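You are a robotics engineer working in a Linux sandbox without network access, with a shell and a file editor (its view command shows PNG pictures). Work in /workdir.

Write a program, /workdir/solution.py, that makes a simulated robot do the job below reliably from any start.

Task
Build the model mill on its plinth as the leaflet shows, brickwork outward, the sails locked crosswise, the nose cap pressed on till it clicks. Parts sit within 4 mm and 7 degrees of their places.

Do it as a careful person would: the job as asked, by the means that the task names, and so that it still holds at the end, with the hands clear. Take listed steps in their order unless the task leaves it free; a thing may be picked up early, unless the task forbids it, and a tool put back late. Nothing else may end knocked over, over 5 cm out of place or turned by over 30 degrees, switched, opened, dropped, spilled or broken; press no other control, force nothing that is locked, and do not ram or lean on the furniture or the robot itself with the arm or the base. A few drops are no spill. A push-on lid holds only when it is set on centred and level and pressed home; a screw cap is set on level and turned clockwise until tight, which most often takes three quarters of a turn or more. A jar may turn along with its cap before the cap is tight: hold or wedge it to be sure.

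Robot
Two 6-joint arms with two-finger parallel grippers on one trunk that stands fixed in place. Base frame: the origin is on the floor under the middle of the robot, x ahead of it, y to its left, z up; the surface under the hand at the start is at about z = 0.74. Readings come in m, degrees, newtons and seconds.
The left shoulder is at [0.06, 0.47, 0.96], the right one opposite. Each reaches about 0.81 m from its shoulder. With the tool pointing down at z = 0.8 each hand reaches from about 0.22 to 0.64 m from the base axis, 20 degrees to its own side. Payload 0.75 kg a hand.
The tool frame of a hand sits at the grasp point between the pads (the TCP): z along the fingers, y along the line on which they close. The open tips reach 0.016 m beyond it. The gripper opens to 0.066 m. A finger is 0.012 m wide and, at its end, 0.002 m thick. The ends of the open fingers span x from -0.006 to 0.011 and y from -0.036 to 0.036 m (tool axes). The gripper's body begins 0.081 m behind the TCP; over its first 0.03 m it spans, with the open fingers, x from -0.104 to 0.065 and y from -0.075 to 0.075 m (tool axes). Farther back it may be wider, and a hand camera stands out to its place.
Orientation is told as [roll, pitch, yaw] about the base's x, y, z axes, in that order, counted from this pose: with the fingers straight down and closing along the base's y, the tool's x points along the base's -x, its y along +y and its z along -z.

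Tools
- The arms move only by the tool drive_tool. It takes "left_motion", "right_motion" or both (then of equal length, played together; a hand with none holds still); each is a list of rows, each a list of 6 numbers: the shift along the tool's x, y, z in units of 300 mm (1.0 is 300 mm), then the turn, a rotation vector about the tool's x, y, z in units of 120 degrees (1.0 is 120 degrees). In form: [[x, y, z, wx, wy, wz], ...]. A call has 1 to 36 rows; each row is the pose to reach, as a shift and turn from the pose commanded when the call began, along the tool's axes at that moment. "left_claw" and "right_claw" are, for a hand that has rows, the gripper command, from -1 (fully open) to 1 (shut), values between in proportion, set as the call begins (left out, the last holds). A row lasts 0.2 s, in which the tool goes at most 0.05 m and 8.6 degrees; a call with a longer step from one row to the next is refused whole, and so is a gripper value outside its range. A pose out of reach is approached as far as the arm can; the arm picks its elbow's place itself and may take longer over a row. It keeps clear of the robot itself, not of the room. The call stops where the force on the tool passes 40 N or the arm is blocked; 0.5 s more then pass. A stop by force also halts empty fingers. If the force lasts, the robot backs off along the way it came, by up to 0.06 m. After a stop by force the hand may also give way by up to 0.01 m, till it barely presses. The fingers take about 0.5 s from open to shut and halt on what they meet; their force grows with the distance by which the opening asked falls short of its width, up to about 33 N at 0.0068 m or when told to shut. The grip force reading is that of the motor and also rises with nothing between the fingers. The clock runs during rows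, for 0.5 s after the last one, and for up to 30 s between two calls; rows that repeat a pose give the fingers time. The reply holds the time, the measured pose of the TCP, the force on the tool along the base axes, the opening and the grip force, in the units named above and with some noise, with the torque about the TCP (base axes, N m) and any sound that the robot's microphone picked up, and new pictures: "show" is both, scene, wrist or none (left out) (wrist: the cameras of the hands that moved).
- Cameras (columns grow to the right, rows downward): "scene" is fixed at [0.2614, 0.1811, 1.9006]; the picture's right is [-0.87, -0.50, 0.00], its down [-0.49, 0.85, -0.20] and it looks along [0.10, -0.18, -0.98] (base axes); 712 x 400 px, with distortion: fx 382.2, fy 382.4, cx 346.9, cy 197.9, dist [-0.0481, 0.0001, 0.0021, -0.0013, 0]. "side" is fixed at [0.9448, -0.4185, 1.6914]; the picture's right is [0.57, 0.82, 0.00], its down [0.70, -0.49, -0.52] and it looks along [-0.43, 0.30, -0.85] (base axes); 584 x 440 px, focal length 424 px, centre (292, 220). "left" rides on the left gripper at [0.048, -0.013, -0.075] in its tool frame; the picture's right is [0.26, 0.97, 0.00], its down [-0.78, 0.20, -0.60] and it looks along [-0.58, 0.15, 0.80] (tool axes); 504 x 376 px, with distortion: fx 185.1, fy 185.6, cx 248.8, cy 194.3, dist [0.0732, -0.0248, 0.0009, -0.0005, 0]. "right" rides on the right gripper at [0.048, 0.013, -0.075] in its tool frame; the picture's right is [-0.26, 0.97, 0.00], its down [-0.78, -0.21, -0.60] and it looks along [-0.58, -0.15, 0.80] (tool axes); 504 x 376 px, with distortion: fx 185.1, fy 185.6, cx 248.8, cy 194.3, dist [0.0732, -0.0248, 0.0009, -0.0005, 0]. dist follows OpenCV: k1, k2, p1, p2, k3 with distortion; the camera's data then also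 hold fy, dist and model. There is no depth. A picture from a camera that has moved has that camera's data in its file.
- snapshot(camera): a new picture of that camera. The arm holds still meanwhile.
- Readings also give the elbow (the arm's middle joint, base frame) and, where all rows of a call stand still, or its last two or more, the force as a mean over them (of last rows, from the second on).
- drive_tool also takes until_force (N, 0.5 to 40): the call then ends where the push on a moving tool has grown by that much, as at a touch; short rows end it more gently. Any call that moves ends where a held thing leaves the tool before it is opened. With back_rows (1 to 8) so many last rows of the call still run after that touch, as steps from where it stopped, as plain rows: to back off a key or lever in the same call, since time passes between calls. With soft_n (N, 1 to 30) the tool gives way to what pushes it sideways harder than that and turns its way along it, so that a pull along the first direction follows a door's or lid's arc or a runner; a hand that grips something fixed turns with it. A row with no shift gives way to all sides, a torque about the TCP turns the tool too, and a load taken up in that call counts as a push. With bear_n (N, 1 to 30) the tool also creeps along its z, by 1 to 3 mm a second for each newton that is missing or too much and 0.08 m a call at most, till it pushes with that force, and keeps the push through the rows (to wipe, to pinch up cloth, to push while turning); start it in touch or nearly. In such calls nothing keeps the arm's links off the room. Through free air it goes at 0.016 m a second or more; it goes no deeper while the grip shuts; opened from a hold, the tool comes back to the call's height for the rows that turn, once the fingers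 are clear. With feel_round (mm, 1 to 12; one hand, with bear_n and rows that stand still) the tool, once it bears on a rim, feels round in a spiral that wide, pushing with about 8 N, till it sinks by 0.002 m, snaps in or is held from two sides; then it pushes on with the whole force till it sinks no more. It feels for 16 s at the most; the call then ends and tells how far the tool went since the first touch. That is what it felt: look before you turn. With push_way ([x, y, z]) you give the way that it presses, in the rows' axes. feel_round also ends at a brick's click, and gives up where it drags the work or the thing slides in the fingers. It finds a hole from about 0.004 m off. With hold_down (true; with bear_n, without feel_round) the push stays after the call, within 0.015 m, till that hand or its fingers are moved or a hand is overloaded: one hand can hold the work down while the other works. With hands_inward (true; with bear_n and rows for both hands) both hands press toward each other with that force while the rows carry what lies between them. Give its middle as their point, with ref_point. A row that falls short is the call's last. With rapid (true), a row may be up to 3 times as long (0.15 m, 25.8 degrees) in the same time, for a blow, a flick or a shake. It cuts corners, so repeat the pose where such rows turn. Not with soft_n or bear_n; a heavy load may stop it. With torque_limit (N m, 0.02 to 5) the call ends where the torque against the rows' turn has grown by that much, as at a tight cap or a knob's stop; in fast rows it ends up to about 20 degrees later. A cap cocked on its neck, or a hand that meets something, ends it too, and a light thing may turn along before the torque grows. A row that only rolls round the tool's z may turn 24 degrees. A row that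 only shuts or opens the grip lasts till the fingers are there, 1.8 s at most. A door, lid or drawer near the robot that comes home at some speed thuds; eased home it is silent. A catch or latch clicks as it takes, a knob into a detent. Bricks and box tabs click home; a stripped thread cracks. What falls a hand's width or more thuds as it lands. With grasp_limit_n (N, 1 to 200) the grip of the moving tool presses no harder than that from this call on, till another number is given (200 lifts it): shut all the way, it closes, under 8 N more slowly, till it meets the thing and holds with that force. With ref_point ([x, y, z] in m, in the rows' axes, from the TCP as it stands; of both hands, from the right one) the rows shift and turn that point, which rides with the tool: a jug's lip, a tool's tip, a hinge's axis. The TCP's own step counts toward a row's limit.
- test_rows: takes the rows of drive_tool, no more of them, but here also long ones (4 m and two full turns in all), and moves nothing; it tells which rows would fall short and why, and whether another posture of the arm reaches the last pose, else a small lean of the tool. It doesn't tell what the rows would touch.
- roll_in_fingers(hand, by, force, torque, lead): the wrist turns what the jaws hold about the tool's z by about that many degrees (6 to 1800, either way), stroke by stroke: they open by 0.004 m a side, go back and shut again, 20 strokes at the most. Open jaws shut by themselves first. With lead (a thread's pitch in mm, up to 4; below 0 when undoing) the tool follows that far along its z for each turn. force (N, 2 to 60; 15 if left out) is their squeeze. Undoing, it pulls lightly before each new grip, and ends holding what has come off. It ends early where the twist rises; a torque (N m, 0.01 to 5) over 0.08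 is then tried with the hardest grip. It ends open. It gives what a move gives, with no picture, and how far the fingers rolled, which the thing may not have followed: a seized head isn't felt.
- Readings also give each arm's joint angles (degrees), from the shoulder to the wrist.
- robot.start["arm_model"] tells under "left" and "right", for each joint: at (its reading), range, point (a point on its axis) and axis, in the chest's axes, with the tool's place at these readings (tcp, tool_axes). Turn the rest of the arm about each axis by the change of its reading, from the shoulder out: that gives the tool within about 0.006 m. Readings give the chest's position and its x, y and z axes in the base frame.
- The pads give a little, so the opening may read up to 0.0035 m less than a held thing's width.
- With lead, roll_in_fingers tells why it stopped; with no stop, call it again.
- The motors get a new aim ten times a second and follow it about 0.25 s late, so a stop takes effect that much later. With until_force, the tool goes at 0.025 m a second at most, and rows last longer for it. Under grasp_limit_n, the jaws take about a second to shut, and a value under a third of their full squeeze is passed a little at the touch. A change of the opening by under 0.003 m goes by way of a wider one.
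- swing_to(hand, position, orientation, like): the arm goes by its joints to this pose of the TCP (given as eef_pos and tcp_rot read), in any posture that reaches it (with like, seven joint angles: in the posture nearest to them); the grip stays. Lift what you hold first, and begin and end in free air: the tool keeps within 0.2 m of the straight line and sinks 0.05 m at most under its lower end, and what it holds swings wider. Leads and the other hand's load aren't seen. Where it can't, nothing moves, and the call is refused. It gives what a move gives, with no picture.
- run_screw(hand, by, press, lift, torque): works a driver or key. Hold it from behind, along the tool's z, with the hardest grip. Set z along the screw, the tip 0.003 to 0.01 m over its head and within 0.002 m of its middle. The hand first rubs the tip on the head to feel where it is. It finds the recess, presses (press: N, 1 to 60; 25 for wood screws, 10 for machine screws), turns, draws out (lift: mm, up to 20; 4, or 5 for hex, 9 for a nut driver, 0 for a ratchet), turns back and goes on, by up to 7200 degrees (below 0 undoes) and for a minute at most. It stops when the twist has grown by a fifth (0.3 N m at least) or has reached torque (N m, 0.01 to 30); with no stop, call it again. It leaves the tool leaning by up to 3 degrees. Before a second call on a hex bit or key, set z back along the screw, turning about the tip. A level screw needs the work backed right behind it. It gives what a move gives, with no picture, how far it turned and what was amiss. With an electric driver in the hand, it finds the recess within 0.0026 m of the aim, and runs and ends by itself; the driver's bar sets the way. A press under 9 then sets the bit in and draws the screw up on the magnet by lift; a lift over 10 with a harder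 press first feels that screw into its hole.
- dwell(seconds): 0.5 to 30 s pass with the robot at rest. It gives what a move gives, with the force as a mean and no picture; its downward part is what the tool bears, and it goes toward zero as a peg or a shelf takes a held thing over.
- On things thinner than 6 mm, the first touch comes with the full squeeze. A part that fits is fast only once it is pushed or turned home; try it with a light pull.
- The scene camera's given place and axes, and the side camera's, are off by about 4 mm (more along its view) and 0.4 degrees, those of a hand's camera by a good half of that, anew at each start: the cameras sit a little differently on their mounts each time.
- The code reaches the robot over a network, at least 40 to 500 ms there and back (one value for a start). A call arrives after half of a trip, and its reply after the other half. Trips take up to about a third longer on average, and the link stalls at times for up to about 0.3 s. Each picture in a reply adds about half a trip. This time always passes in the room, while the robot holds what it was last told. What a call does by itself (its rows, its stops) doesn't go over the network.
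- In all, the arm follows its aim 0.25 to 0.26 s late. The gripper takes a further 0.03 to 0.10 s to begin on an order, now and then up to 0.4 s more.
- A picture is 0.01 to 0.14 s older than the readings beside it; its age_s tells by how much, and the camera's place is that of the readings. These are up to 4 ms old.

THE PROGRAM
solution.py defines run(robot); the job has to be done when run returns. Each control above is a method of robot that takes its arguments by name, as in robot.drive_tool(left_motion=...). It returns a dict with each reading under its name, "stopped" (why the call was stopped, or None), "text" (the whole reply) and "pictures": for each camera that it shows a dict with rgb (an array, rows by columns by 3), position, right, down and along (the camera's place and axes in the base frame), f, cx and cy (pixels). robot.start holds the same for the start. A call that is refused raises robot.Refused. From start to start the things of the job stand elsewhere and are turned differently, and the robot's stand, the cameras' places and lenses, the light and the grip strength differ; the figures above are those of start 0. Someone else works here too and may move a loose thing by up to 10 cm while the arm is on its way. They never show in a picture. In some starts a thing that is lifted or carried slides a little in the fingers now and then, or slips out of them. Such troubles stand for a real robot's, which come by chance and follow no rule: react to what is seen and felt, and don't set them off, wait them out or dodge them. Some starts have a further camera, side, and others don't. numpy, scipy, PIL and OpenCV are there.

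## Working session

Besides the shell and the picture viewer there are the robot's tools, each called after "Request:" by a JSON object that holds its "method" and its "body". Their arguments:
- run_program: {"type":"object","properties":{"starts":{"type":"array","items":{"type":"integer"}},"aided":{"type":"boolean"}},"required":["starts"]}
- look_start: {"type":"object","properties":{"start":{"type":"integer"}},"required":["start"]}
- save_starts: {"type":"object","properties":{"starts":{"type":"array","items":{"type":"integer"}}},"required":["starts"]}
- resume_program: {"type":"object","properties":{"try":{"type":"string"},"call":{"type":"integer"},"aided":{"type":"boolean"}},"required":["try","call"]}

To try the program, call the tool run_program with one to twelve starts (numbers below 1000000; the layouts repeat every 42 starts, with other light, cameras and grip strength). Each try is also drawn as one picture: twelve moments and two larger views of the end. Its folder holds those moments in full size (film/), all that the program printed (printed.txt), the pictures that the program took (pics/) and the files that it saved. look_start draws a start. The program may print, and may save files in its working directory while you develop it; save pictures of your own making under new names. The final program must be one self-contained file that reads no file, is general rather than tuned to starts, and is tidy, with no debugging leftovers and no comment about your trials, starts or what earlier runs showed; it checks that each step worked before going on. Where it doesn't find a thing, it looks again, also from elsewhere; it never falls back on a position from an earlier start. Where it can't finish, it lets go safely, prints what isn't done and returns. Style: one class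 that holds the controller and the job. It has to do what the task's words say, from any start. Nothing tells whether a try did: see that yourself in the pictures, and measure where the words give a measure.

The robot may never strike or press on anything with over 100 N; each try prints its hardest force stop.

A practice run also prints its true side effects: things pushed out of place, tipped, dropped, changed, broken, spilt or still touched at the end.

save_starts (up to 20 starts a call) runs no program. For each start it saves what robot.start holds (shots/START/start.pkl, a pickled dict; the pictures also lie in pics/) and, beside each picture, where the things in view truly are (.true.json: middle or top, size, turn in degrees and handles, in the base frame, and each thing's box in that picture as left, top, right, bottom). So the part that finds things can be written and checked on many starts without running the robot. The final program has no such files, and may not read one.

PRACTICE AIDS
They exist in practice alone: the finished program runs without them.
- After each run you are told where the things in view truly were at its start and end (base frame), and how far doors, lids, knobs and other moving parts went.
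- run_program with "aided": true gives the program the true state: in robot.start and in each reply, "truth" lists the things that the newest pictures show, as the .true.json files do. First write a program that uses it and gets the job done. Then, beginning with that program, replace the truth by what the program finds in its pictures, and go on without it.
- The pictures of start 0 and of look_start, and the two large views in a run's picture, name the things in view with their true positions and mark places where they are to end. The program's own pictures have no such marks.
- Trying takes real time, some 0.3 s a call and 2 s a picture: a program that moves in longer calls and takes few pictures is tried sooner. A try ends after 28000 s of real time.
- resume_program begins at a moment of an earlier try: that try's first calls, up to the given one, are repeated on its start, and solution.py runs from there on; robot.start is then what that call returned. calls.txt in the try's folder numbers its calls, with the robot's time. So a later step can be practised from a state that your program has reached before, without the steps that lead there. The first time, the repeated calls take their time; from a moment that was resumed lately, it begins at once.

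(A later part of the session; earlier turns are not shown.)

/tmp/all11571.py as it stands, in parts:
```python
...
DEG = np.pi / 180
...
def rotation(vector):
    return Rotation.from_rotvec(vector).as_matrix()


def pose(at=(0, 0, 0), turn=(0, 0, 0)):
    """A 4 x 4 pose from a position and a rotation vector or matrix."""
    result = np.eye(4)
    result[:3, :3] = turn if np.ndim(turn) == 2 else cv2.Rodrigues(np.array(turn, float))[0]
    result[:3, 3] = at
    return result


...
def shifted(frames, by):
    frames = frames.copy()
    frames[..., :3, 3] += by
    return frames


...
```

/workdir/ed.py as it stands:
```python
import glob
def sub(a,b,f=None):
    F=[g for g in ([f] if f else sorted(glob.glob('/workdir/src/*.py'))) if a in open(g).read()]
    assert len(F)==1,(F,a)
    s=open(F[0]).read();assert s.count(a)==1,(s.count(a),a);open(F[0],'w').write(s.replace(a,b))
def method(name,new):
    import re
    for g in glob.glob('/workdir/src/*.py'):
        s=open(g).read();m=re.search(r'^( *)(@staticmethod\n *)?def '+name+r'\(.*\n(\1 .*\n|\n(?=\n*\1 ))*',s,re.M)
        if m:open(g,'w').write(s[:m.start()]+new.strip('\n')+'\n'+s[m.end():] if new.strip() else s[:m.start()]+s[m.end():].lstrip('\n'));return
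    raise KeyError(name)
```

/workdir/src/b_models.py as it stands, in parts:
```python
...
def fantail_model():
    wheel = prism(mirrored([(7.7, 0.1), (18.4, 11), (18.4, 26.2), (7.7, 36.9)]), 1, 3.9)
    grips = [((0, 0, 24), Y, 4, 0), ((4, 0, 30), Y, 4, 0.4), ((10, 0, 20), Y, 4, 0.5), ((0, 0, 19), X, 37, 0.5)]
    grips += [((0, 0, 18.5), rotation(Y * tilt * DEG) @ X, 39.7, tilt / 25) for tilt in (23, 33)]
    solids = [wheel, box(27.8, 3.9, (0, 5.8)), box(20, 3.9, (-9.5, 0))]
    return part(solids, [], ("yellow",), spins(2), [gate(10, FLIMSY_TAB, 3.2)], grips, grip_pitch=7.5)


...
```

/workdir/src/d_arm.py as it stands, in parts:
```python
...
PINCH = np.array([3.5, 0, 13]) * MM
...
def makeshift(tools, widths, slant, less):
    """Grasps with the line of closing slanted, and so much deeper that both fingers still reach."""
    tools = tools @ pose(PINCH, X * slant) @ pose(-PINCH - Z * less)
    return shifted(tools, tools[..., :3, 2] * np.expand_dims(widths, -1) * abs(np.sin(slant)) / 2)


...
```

View /workdir/tmp/a.png

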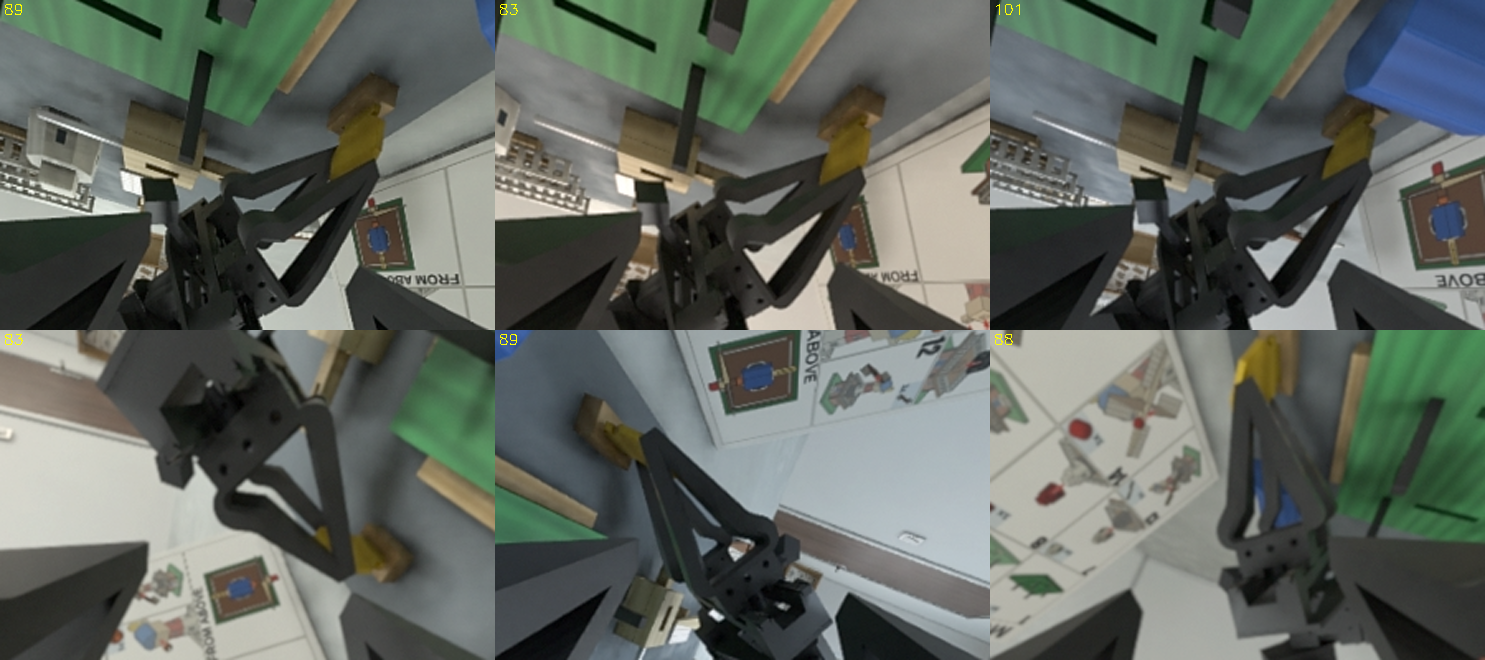

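```bash
cd /workdir && python3 - <<'E'
from ed import *
sub("""    grips = [((0, 0, 24), Y, 4, 0), ((4, 0, 30), Y, 4, 0.4), ((10, 0, 20), Y, 4, 0.5), ((0, 0, 19), X, 37, 0.5)]
    grips += [((0, 0, 18.5), rotation(Y * tilt * DEG) @ X, 39.7, tilt / 25) for tilt in (23, 33)]
""","""    grips = [((0, 0, 24), Y, 4, 0), ((4, 0, 30), Y, 4, 0.4), ((10, 0, 20), Y, 4, 0.5)]
    grips += [((0, 0, 18.5), rotation(Y * tilt * DEG) @ X, width, cost)
              for tilt, width, cost in ((0, 37, 0.5), (45, 37, 0.9), (33, 39.7, 3))]
""")
E
cat tmp/fk.sh; bash tmp/fk.sh sv22 sv37 sv110 sv12 sv45 sv100 sv41 sv28 2>&1 | cut -c1-330; cat src/g_search.py
```

```text
cd /workdir; A=("$@"); H=$(( (${#A[@]}+1)/2 ))
(timeout 570 python3 tmp/fake.py ${A[@]:0:$H} > tmp/o1 2>&1 & timeout 570 python3 tmp/fake.py ${A[@]:$H} > tmp/o2 2>&1; wait); cat tmp/o1 tmp/o2
  add 2334 self.fit(step, thing)
  fit 2284 self.click(work)
  click 2243 self.brace(helper)
  brace 24 finally:c=s.brace_costs;s.out.append(f'BRACE{a.name[0]} {c[0,:144].min():.1f} {c[:,:144].min():.1f} {c[:,144:].min():.1f}')
AttributeError 'Fake' object has no attribute 'brace_costs'
  add 2334 self.fit(step, thing)
  fit 2284 self.click(work)
  click 2243 self.brace(helper)
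  brace 24 finally:c=s.brace_costs;s.out.append(f'BRACE{a.name[0]} {c[0,:144].min():.1f} {c[:,:144].min():.1f} {c[:,144:].min():.1f}')
AttributeError 'Fake' object has no attribute 'brace_costs'
    # ------------------------------------------------------------ finding things

    def find_mat(self):
        """Finds the green plinth and the mat that it stands on; the mat's pose then anchors the estimate."""
        spots = level_grid((0.2, 0.85), (-0.45, 0.45), 5 * MM) + Z * (TABLE_HEIGHT + MAT_THICKNESS)
        for camera in (self.cameras + [arm.camera for arm in self.arms]) * 2:
            view = self.snapshot(camera)
            green = look_up(view, tint_of(view, ("green",)), project(view, carry(inverse(view.pose), spots + PLINTH_ON_MAT[:3, 3])))
            guess = pose(spots.reshape(-1, 3)[np.argmax(cv2.blur(np.float32(green), (30, 30)))]) @ PLINTH_ON_MAT
            fit = align(self.plinth.model, [self.sight(view, guess, self.plinth)], np.diag(spread(np.array([6, 6, 1]), np.array([0.1, 0.1, 2])) ** 2), self.random)
            if fit.score > DOUBTFUL:
                guess = guess @ fit.move @ inverse(PLINTH_ON_MAT)
                fit = align(self.mat.model, [self.sight(view, guess, self.mat)], np.diag(spread(np.array([3, 3, 1]), np.array([0.1, 0.1, 1])) ** 2), self.random)
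                self.put(self.mat, guess @ fit.move, spread(0, 0))
                self.put(self.plinth, self.mat.value @ PLINTH_ON_MAT, spread(np.array([0.6, 0.6, 0.3]), np.array([0.1, 0.1, 0.4])))
                self.room = [(shape(SURROUNDINGS, pitch=500), self.mat.value), (shape(ROBOT_STAND, pitch=500), np.eye(4))]
                self.track(view, self.mat, needed=DOUBTFUL)
                return
        raise Trouble("the plinth was not found")

    def guesses(self, view, thing, frames, shifts, tolerance):
        """For each pose, its best shift and how well the picture bears that out; the best come first."""
        back, blockers, tint, found = inverse(view.pose), self.sight(view, frames[0], thing)[2], tint_of(view, thing.model.colours), []
        for frame in frames:
            edges = visible_edges(view, thing.model, back @ frame, blockers, 110)
            pixels = project(view, np.float32(carry(back @ frame, edges.points) + (shifts @ back[:3, :3].T)[:, None]))
            scores = edge_support(view, edges, pixels, tolerance, tint) @ edges.weight / (edges.weight.sum() + 4)
            found.append((scores.max(), shifted(frame, shifts[scores.argmax()])))
        return sorted(found, key=lambda guess: -guess[0])

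    def find_leaflet(self, views):
        """Places the leaflet's easel, which the arms have to keep clear of; unseen, it is taken to be close by."""
        frames = [self.mat.value @ place(240, 0, -11, yaw) for yaw in range(-18, 19, 3)]
        shifts = level_grid((-0.07, 0.09), (-0.18, 0.18), 7 * MM).reshape(-1, 3)
        best = DOUBTFUL, self.mat.value @ place(190, 0, -11)
        for _, guess in [guess for view in views for guess in self.guesses(view, self.leaflet, frames, shifts, 3)[:2]]:
            fit = align(self.leaflet.model, [self.sight(view, guess, self.leaflet) for view in views], np.diag(spread(4, 1) ** 2), self.random)
            best = max(best, (fit.score, guess @ fit.move), key=lambda choice: choice[0])
        self.put(self.leaflet, best[1], spread(0, 0))

    def ground(self, points, but, ceiling=np.inf):
        """The height of the table, or of what is on it, at the places of the points."""
        heights = np.full(len(points), self.mat.value[2, 3] - MAT_THICKNESS)
        for thing in self.things():
            if thing not in (but, self.leaflet) and not thing.holder:
                near = np.linalg.norm((points - self.middle(thing))[:, :2], axis=1) < thing.model.radius
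                if near.any():
                    heights[near] = np.maximum(heights[near], top_of(thing.model, thing.value, points[near], ceiling))
        return heights

    def relief(self, thing, spot, reach):
        """A quick stand-in for `ground` around a spot at which the thing is."""
        pitch, half = 2 * MM, thing.model.radius + reach
        grid = spot + level_grid((-half, half), (-half, half), pitch)
        heights = self.ground(grid.reshape(-1, 3), thing, spot[2] + 30 * MM).reshape(grid.shape[:2])
        return lambda points: heights[tuple(np.clip(np.int32((points - grid[0, 0])[:, :2] / pitch + 0.5), 0, len(grid) - 1).T)]

    def ways_to_lie(self, thing, spot, reach):
        """Poses that the thing may have within reach of a spot."""
        model = thing.model
        count = max(24 // sum(like[2, 2] > 0 for like in model.likenesses), 1)
        around = spot + level_grid(*[span(2 * model.radius + reach)] * 2, 4 * MM).reshape(-1, 3)
        ground = self.relief(thing, spot, reach)
        heights = ground(around[np.linalg.norm(around - spot, axis=1) < model.radius + reach / 2])
        uneven, frames = np.ptp(heights) > 2 * MM, []
        for rest in model.rests:
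            for turn in spins(24)[:count if abs(rest[2, 2]) > 0.99 else 24, :3, :3] @ rest:
                frame = pose(spot - turn @ model.centre, turn)
                kept = [shifted(frame, Z * (np.median(heights) - carry(frame, model.corners)[:, 2].min()))]
                for shift in np.array([0 * X, X, -X, Y, -Y]) * 0.6 * reach if uneven else ():
                    new = come_to_rest(model, shifted(frame, shift), ground)
                    if all(np.abs(carry(new - old, model.corners)[:, 2]).max() > 5 * MM for old in kept):
                        kept.append(new)
                frames += kept
        return frames, uneven

    def unexplained(self, view, thing):
        """The pixels that show none of the other known things."""
        free = np.ones(view.rgb.shape[:2], np.uint8)
        bare = 1 if thing.model.colours[0] == "white" else 2  # the mat's label counts as bare mat unless the thing is white too
        for other, frame in view.fingers + self.blockers(view, thing):
            for solid in other.solids[bare if other is self.mat.model else 0:]:
                corners = carry(frame, solid)
                if corners[:, 2].min() > 0:
                    cv2.fillConvexPoly(free, cv2.convexHull(np.int32(project(view, corners))), 0)
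        return cv2.erode(free, np.ones((3, 3), np.uint8), iterations=2 if view.camera.holder else 1)

    def likely_spots(self, thing, views, count):
        """Places on the table where the pictures show the thing's colour among edges, and no known thing."""
        model, pitch = thing.model, 5 * MM
        spots = carry(self.mat.value, level_grid(*TABLE_AREA, pitch))
        heights = self.ground(spots.reshape(-1, 3), thing).reshape(spots.shape[:2])
        spots[..., 2] = cv2.medianBlur(np.float32(heights), 5) + (model.high - model.low).min() / 2
        total, weights = 0, 0.05
        for view in views:
            points = carry(inverse(view.pose), spots)
            pixels, scale = project(view, points), view.focal[0] / np.linalg.norm(points, axis=2)
            seen = in_sight(Record(**{**vars(view), "fingers": []}), points.reshape(-1, 3), []).reshape(scale.shape)
            steep = np.maximum(unit(view.pose[:3, 3] - spots)[..., 2], 0) ** 2
            free = self.unexplained(view, thing)
            weight = seen * look_up(view, free, pixels) * np.minimum(scale * MM, 1) * steep
            distances = np.array([cv2.distanceTransform(layer | 1 - free, cv2.DIST_L2, 3) for layer in edge_distances(view)])
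            busy = np.mean(look_up(view, distances, pixels, slice(None)) < 0.8 * scale * min(model.radius, 30 * MM) + 1, 0)
            total = total + weight * busy ** 3 * look_up(view, tint_of(view, model.colours[:1]), pixels) / 255
            weights = weights + weight
        likelihood = cv2.GaussianBlur(np.float32(total / weights), (0, 0), 0.3 * model.radius / pitch, borderType=cv2.BORDER_CONSTANT)
        room = self.clearance(np.insert(spots.reshape(-1, 1, 3), 3, 0, 2), [thing, self.mat], furniture=False)
        likelihood[room.reshape(scale.shape) < 0.5 * min(model.radius, 24 * MM)] *= 0.5
        likelihood[(np.abs(carry(inverse(self.leaflet.value), spots) - 0.2 * X) < 0.21).all(2)] = 0
        for spot in thing.false_spots:
            likelihood[np.linalg.norm(spots - spot, axis=2) < 25 * MM] *= 0.2
        self.likelihood = likelihood.copy()  # DEV
        for _ in range(count):
            best = np.unravel_index(likelihood.argmax(), likelihood.shape)
            if likelihood[best] > 0.02:
                yield spots[best]
            likelihood[np.linalg.norm(spots - spots[best], axis=2) < max(model.radius, 30 * MM)] = 0

    def judge(self, thing, guess, deviations, views):
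        """Refines a guess in the pictures that show it best; gives its score and pose."""
        model = thing.model
        sights = [self.sight(view, guess, thing) for view in self.best_views(thing, carry(guess, model.centre), views)]
        factor = adjoint(pose(model.centre, guess[:3, :3].T)) * deviations
        fit = align(model, sights, factor @ factor.T, self.random)
        frame = guess @ fit.move
        paint = paint_match(model, [self.sight(view, frame, thing) for view in views if model.patches])
        for other in self.things():
            if other is not thing:
                inside = depth_outside(model.planes, carry(inverse(frame) @ self.where(other), other.model.skin)) < -3.5 * MM
                if inside.sum() > 2 or np.linalg.norm(carry(frame, model.centre) - self.middle(other)) < 9 * MM:
                    return 0, frame
        return fit.score * (0.3 + 0.7 * paint) * fit.length / (fit.length + 10), frame

    def best_views(self, thing, centre, views):
        def worth(view):
            points = carry(inverse(view.pose), centre + box(1, 1, (0, 0.5)) * thing.model.radius)
            return np.mean(in_sight(view, points, self.sight(view, pose(centre), thing)[2])) ** 2 * view.focal[0] / np.linalg.norm(points[0])

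        worths = np.array([worth(view) for view in views])
        return [views[k] for k in np.argsort(-worths)[:3] if worths[k] > 0.3 * worths.max()]

    def identify(self, thing, spot, views):
        """The best of the ways in which the thing may lie at about that spot: its score and pose."""
        model, best = thing.model, (0, None)
        reach = max(0.4 * model.radius, 13 * MM)
        frames, uneven = self.ways_to_lie(thing, spot, reach)
        deviations = spread(3, np.array([5, 5, 6])) if uneven else spread(np.array([3, 3, 1.5]), np.array([2.5, 2.5, 6]))
        masks = {view: self.unexplained(view, thing) for view in self.best_views(thing, spot, views)}
        for view in list(masks)[:1]:
            tolerance = max(2.5, 0.14 * model.radius * view.focal[0] / np.linalg.norm(spot - view.pose[:3, 3]))
            guesses = self.guesses(view, thing, frames, level_grid((-reach, reach), (-reach, reach), reach / 5).reshape(-1, 3), tolerance)
            tried = []
            for score, guess in guesses:
                if score > max(0.2, 0.7 * guesses[0][0]) and len(tried) < 8:
                    if all(np.trace(np.swapaxes(old @ model.likenesses, 1, 2)[:, :3, :3] @ guess[:3, :3], 0, 1, 2).max() < 2.86 for old in tried):
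                        tried.append(guess)
                        score, frame = self.judge(thing, guess, deviations, views)
                        new = max(look_up(seen, mask, project(seen, carry(inverse(seen.pose) @ frame, model.skin))).mean()
                                  for seen, mask in masks.items())
                        best = max(best, (score * min(new / 0.6, 1), frame), key=lambda choice: choice[0])
        return best

    def find(self, thing, views, needed, anywhere):
        """Looks for a part in the pictures: in its holders, then all over the table."""
        choices = [self.judge(thing, self.mat.value @ holder, spread(1.5, 1.5), views) for holder in thing.holders]
        choices = [(score + 0.1, frame) for score, frame in choices if score > DOUBTFUL] + [(0, None)]
        for spot in self.likely_spots(thing, views, 5) if anywhere and max(score for score, _ in choices) < SURE + 0.1 else ():
            choices.append(self.identify(thing, spot, views))
            if choices[-1][0] > SURE + 0.2:
                break
        score, frame = max(choices, key=lambda choice: choice[0])
        thing.score = score  # DEV
        if score > needed:
            self.put(thing, frame, spread(2, min(0.1 / thing.model.radius, 5)))
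            thing.doubts = int(score < SURE + 0.15)

    def find_missing(self, views):
        """Looks for the large parts first; they then help to place the pictures in which the rest is sought."""
        for thing in sorted(self.parts, key=lambda thing: (len(thing.holders) < 4, -thing.model.radius, "door" not in thing.name)):
            if not thing.known and thing.model.radius > 30 * MM:
                self.find(thing, views, SURE + 0.1, anywhere=len(thing.holders) < 4)
        self.study_again(views)
        for thing in sorted(self.parts, key=lambda thing: -thing.model.radius):
            if not thing.known:
                self.find(thing, views, SURE - 0.1, anywhere=True)

    def look_over(self, spots, distance):
        """Pictures of places on the table from above, each by the hand on that side."""
        views = []
        for spot in spots:
            arm = self.arms[int(spot[1] < self.mat.value[1, 3] / 2)]
            if np.linalg.norm((self.other(arm).tool[:3, 3] - spot)[:2]) < 0.25:
                self.go_home(self.other(arm))
            if self.face(arm, spot, [distance, distance + 0.04], lambda ways: 5 * (1 - ways[:, 2])):
                views.append(self.look(arm.camera))
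        return views

    def survey(self):
        for arm in self.arms:
            self.regain_aim(arm)
            self.calibrate_camera(arm)
            self.go_home(arm)
        self.find_mat()
        self.find_leaflet([self.look(camera) for camera in self.cameras])
        views = [self.look(camera) for camera in self.cameras]
        for arm in self.arms:
            for way in ((0, 0.3, 1), (-1, -0.3, 0.7), (0.2, 1, 0.6), (-0.6, 0.6, 1)):
                way = unit(np.multiply(way, (1, arm.side, 1)))
                if self.face(arm, self.plinth.value[:3, 3], [0.11, 0.14], lambda ways: 6 * (1 - ways @ way)):
                    view = self.snapshot(arm.camera)
                    self.track(view, self.plinth, SLACKS[:1] * 6, needed=SURE + 0.1)
                    self.study(view)
            views += self.look_over(carry(self.mat.value, np.array([(x, y * arm.side, 0) for x, y in SURVEY]) * MM), 0.17)
            self.go_home(arm)
            self.calibrate_camera(arm)
        self.views = views  # DEV
        self.find_missing(views)
        for thing in self.parts:
            if not thing.known or thing.doubts and thing.model.radius < 30 * MM:
                with contextlib.suppress(Trouble):
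                    self.locate(thing)

    def search(self, thing):
        """Looks for a lost part: at likely spots, then all over the table, from where it last was outward."""
        for arm in self.arms:
            self.go_home(arm)
            if not arm.load:
                self.set_gap(arm, WIDEST)
        last = np.r_[self.middle(thing)[:2], self.mat.value[2, 3]]
        views = [self.look(camera) for camera in self.cameras]
        everywhere = carry(self.mat.value, np.array([(x, y * side, 0) for x, y in SURVEY for side in (1, -1)]) * MM)
        for spots in [*self.likely_spots(thing, views, 3), last], everywhere:
            for spot in sorted(spots, key=lambda spot: np.linalg.norm(spot - last)):
                views += self.look_over([spot], 0.15)
                self.find(thing, views[-2:], SURE + 0.1, anywhere=True)
                if thing.known:
                    return
        self.find(thing, views, SURE - 0.1, anywhere=True)
        if not thing.known:
            raise Trouble(f"the {thing.name} was not found")
```

```bash
cd /workdir && python3 - <<'E'
from ed import *
method("makeshift",'''def makeshift(tools, widths, slant, less):
    """Grasps with the line of closing slanted, and so much deeper that both fingers still reach."""
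    tools = tools @ pose(PINCH, X * slant) @ pose(-PINCH)
    return shifted(tools, tools[..., :3, 2] * (widths * abs(np.sin(slant)) / 2 - less)[:, None])
''')
E
bash tmp/fk.sh sv0 sv2 sv10 sv12 sv22 sv27 sv28 sv30 sv31 sv36 sv37 sv40 sv41 sv45 2>&1 | cut -c1-330; grep -n "def centred_at" -A8 src/*.py; grep -n "def shifted" -A8 src/*.py
```

```text
sv0 [ 0.528  -0.0034] fant:r22w40 PARK LAY roof:l14sk9w54 PARK LAY leftwall:l10w6 PASS nosecap:r31sk18w18 PARK LAY backwall:l7w6 door:l11w28 LAY fronrail:r13w4 PASS leftrail:r7w4 PASS fant:l18w40 !right arm has no free way<fetch/pick_up/take/take/make_room/go_home/travel> darksail:r7sk-27w16 BRACEr 1.9 1.9 20.8 54s
sv2 [0.5357 0.0058] fant:r20w40 PARK LAY leftwall:l9w6 PASS backwall:l6w6 fronrail:r12w4 PASS righrail:r7w4 PASS fant:r13w37 darksail:r11sk-36w16 BRACEl 1.5 1.5 20.8 39s
sv10 [ 0.5288 -0.0008] fant:r19w40 PARK LAY roof:l18sk9w54 PARK LAY righwall:l9w6 PASS leftwall:l9w6 PASS doorwall:l8sk-9w6 backrail:r12w4 fronrail:r7w4 PASS fant:r13w37 BRACEr 1.9 1.9 20.8 41s
sv12 [0.5221 0.0089] fant:r23w40 PARK LAY backwall:l11w6 PASS leftwall:l8w6 PASS doorwall:l8sk-9w6 door:l10w28 LAY leftrail:r14w4 PASS righrail:r7w4 PASS fant:r22w40 PASS darksail:r31sk-18w16 BRACEr 1.9 1.9 20.8 50s
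sv22 [0.525  0.0032] fant:r21w40 PARK LAY roof:l15sk9w54 PARK LAY righwall:l9w6 PASS leftwall:l9w6 PASS fronrail:r12w4 PASS leftrail:r7w4 PASS fant:r18w40 darksail:r3sk-18w16 BRACEl 1.5 1.5 20.8 41s
sv27 [0.5202 0.099 ] fant:l20w40 PARK LAY backrail:r7w4 PASS fronrail:r7w4 PASS head:r9sk-9w40 PASS LAY fant:l12w37 ring:l8w16 BRACEr 2.1 2.1 21.2 59s
sv28 [ 0.5201 -0.0001] fant:r20w40 PARK LAY roof:l14sk9w54 PARK LAY righwall:l9w6 PASS backwall:l7w6 fronrail:r13w4 PASS leftrail:r7w4 PASS fant:r13w37 ring:r6w16 BRACEr 1.9 1.9 20.8 41s
sv30 [0.5211 0.0054] fant:r19w40 PARK LAY roof:l14sk9w54 PARK LAY backwall:l9w6 PASS righwall:l7w6 doorwall:l6w6 leftrail:r8w4 fronrail:r7w4 PASS fant:r12w37 BRACEr 1.9 1.9 20.7 40s
sv31 [0.4771 0.008 ] BRACEl 1.5 1.5 20.7 18s
sv36 [0.4711 0.0424] fant:r19w40 PARK LAY door:l13w28 LAY righrail:r7w4 PASS fant:r12w37 !no grasp !no grasp FAIL roof BRACEr 1.9 1.9 20.8 37s
sv37 [ 0.5314 -0.0015] fant:r23w40 PARK LAY leftwall:l10w6 PASS backwall:l7w6 fronrail:r12w4 PASS leftrail:r7w4 PASS fant:r18w40 !no grasp !no grasp FAIL roof BRACEr 1.9 1.9 20.8 36s
sv40 [ 0.524  -0.0013] fant:r21w40 PARK LAY backwall:l9w6 PASS righwall:l7w6 doorwall:l8sk9w6 door:l10w32 LAY leftrail:r14w4 PASS fronrail:r7w4 PASS fant:r13w37 LAY BRACEl 1.5 1.5 20.8 47s
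sv41 [0.4739 0.0971] fant:l16sk9w37 PARK LAY fronrail:r7w4 PASS leftrail:r7w4 PASS head:r9sk-9w40 PASS fant:l11w37 BRACEr 1.9 1.9 20.8 41s
sv45 [0.474  0.0502] fant:r19w40 PARK LAY backrail:r7w4 PASS fant:r12w37 BRACEr 1.9 1.9 20.8 35s
src/a_geometry.py:269:def centred_at(model, spots, turns):
src/a_geometry.py-270-    """Poses that put the model's centre on each spot in each turn."""
src/a_geometry.py-271-    return np.reshape([pose(spot - turn @ model.centre, turn) for spot in spots for turn in turns], (-1, 4, 4))
src/a_geometry.py-272-
src/a_geometry.py-273-
src/a_geometry.py-274-def top_of(model, frame, points, ceiling):
src/a_geometry.py-275-    """The height of the model over each point's place, leaving out what hangs above the ceiling."""
src/a_geometry.py-276-    planes = model.planes @ inverse(frame)
src/a_geometry.py-277-    slopes = np.where(np.abs(planes[..., 2]) < 1e-6, 1e-6, planes[..., 2])
src/a_geometry.py:54:def shifted(frames, by):
src/a_geometry.py-55-    frames = frames.copy()
src/a_geometry.py-56-    frames[..., :3, 3] += by
src/a_geometry.py-57-    return frames
src/a_geometry.py-58-
src/a_geometry.py-59-
src/a_geometry.py-60-def nudged(frame, twist):
src/a_geometry.py-61-    """The frame after a small shift and turn in its own axes."""
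src/a_geometry.py-62-    return frame @ pose(twist[:3], twist[3:])
```

```bash
cd /workdir && cat tmp/dbg3.py tmp/dbg4.py; python3 - <<'E'
import json,glob
for n in range(42):
    T=json.load(open(glob.glob(f'/workdir/shots/{n}/pics/*scene*.true.json')[0]));T=T if isinstance(T,list) else T['things']
    d={t['name']:t for t in T}
    if 'mill roof' in d and 'mill fantail' in d:
        r,f=d['mill roof'],d['mill fantail'];p=[round((a-b)*1e3+c) for a,b,c in zip(r['middle'],f['middle'],(135,-40,24))]
        print(n,round(f['middle'][0]-.135,3),round(f['middle'][1]+.04,3),p,r.get('turn'),end=' | ')
E
ls runs | grep -E "start(36|37)$"
```

```text
import sys;sys.path.insert(0,'/workdir/tmp')
from fake import *
import fake
name,n=sys.argv[1:3]
b=make(n);st=b.step_named(name);t=b.parts[b.steps.index(st)]
print(name,'at',carry(inverse(b.mat.value),b.middle(t))*1e3,'axes',t.value[:3,:3].T.round(2).tolist(),'mat',b.mat.value[:3,3])
print('near',[(short(o),(carry(inverse(b.mat.value),b.middle(o))*1e3).round().tolist()) for o in b.parts if o.known and o is not t and np.linalg.norm(b.middle(o)-b.middle(t))<.12],'leaflet',(carry(inverse(b.mat.value),b.leaflet.value[:3,3])*1e3).round())
earlier=b.parts[:b.steps.index(st)]
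def show(tag):
    c,_,a,g=b.cheapest_pick([t],(0,0));print(tag,round(c,1),a and a.name,g and (g[1],g[2]/DEG))
show('now')
with b.with_mill_before(b.steps[0],earlier):show('bare')
with b.with_mill_before(st,earlier):show('later')
with b.with_mill_before(b.steps[0],[x for x in b.things() if x is not t]):show('nothing')
with b.with_mill_before(b.steps[0],[x for x in b.things() if x not in(t,b.mat)]):show('mat only')
import sys;sys.path.insert(0,'/workdir/tmp')
from fake import *
name,n=sys.argv[1:3]
b=make(n);st=b.step_named(name);t=b.parts[b.steps.index(st)];g=grasps_of(t.model);L=t.model.likenesses
upto=b.step_named(sys.argv[3]) if len(sys.argv)>3 else st
for s_,p in zip(b.steps[:b.steps.index(upto)],b.parts):b.put(p,b.seat(s_),spread(0,0))
R=[]
for how,ex in zip(MAKESHIFTS,g.extras):
    tools=makeshift(L[:,None]@g.tools,g.widths,*how)
    for arm in b.arms:
        T=t.value@tools;P=b.postures(arm,np.array([T,T@pose(-Z*STANDOFF),shifted(T,Z*LIFT)]));pc=posture_cost(P).max(0);ik=np.isfinite(pc)
        if not ik.any():continue
        W=np.broadcast_to(g.widths,ik.shape)[ik];B=b.arm_balls(arm,P[:,ik],opening(W))
        O=[o for o in b.things() if o is not t and np.linalg.norm(b.middle(o)-b.middle(t))<.3+o.model.radius]
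        G=np.array([gaps_to(o.model,o.value,B.reshape(-1,4),.005).reshape(B.shape[:-1]).min((0,2)) for o in O])
        for k in range(ik.sum()):R.append((G[:,k].min(),arm.name[0],how[0]/DEG,how[1]*1e3,W[k]*1e3,np.broadcast_to(ex,ik.shape)[ik][k],pc[ik][k],T[ik][k][:3,2],[(short(o),round(x*1e3,1)) for o,x in zip(O,G[:,k].tolist()) if x<0]))
R.sort(key=lambda r:-r[0])
for r in R[:8]:print(r[1],'sl %.0f less %.1f w %.0f ex %.1f pc %.1f'%r[2:7],r[7].round(2),r[8])
015_start36
016_start36
019_start36
020_start36
023_start37
024_start37Traceback (most recent call last):
  File "<stdin>", line 6, in <module>
KeyError: 'middle'
```

```bash
cd /workdir && ls && wc -l src/*.py && cat mk.py && cat tmp/fk.sh
```

```text
dev
ed.py
mk.py
pics
runs
shots
solution.py
src
start0
tmp
   300 src/a_geometry.py
   194 src/b_models.py
   217 src/c_pictures.py
   214 src/d_arm.py
   281 src/e_estimate.py
   224 src/f_motion.py
   240 src/g_search.py
   168 src/h_plan.py
   226 src/i_handling.py
   279 src/j_job.py
     4 src/z_end.py
  2347 total
import sys,glob
def source(final=False):
    P=[open(f).read().strip('\n') for f in sorted(glob.glob('/workdir/src/*.py'))]
    s=''.join(('\n\n' if p.startswith(' ') else '\n\n\n')*(i>0)+p for i,p in enumerate(P))+'\n'
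    return ''.join(l for l in s.splitlines(True) if not(final and '# DEV' in l))
if __name__=='__main__':
    a=sys.argv[1:]
    s=source(not a)+''.join(open(f'/workdir/dev/{n}.py').read() for n in (['harness']+a if a else []))
    open('/workdir/solution.py','w').write(s);compile(s,'s','exec');print(len(s.splitlines()),'lines')
cd /workdir; A=("$@"); H=$(( (${#A[@]}+1)/2 ))
(timeout 570 python3 tmp/fake.py ${A[@]:0:$H} > tmp/o1 2>&1 & timeout 570 python3 tmp/fake.py ${A[@]:$H} > tmp/o2 2>&1; wait); cat tmp/o1 tmp/o2
```

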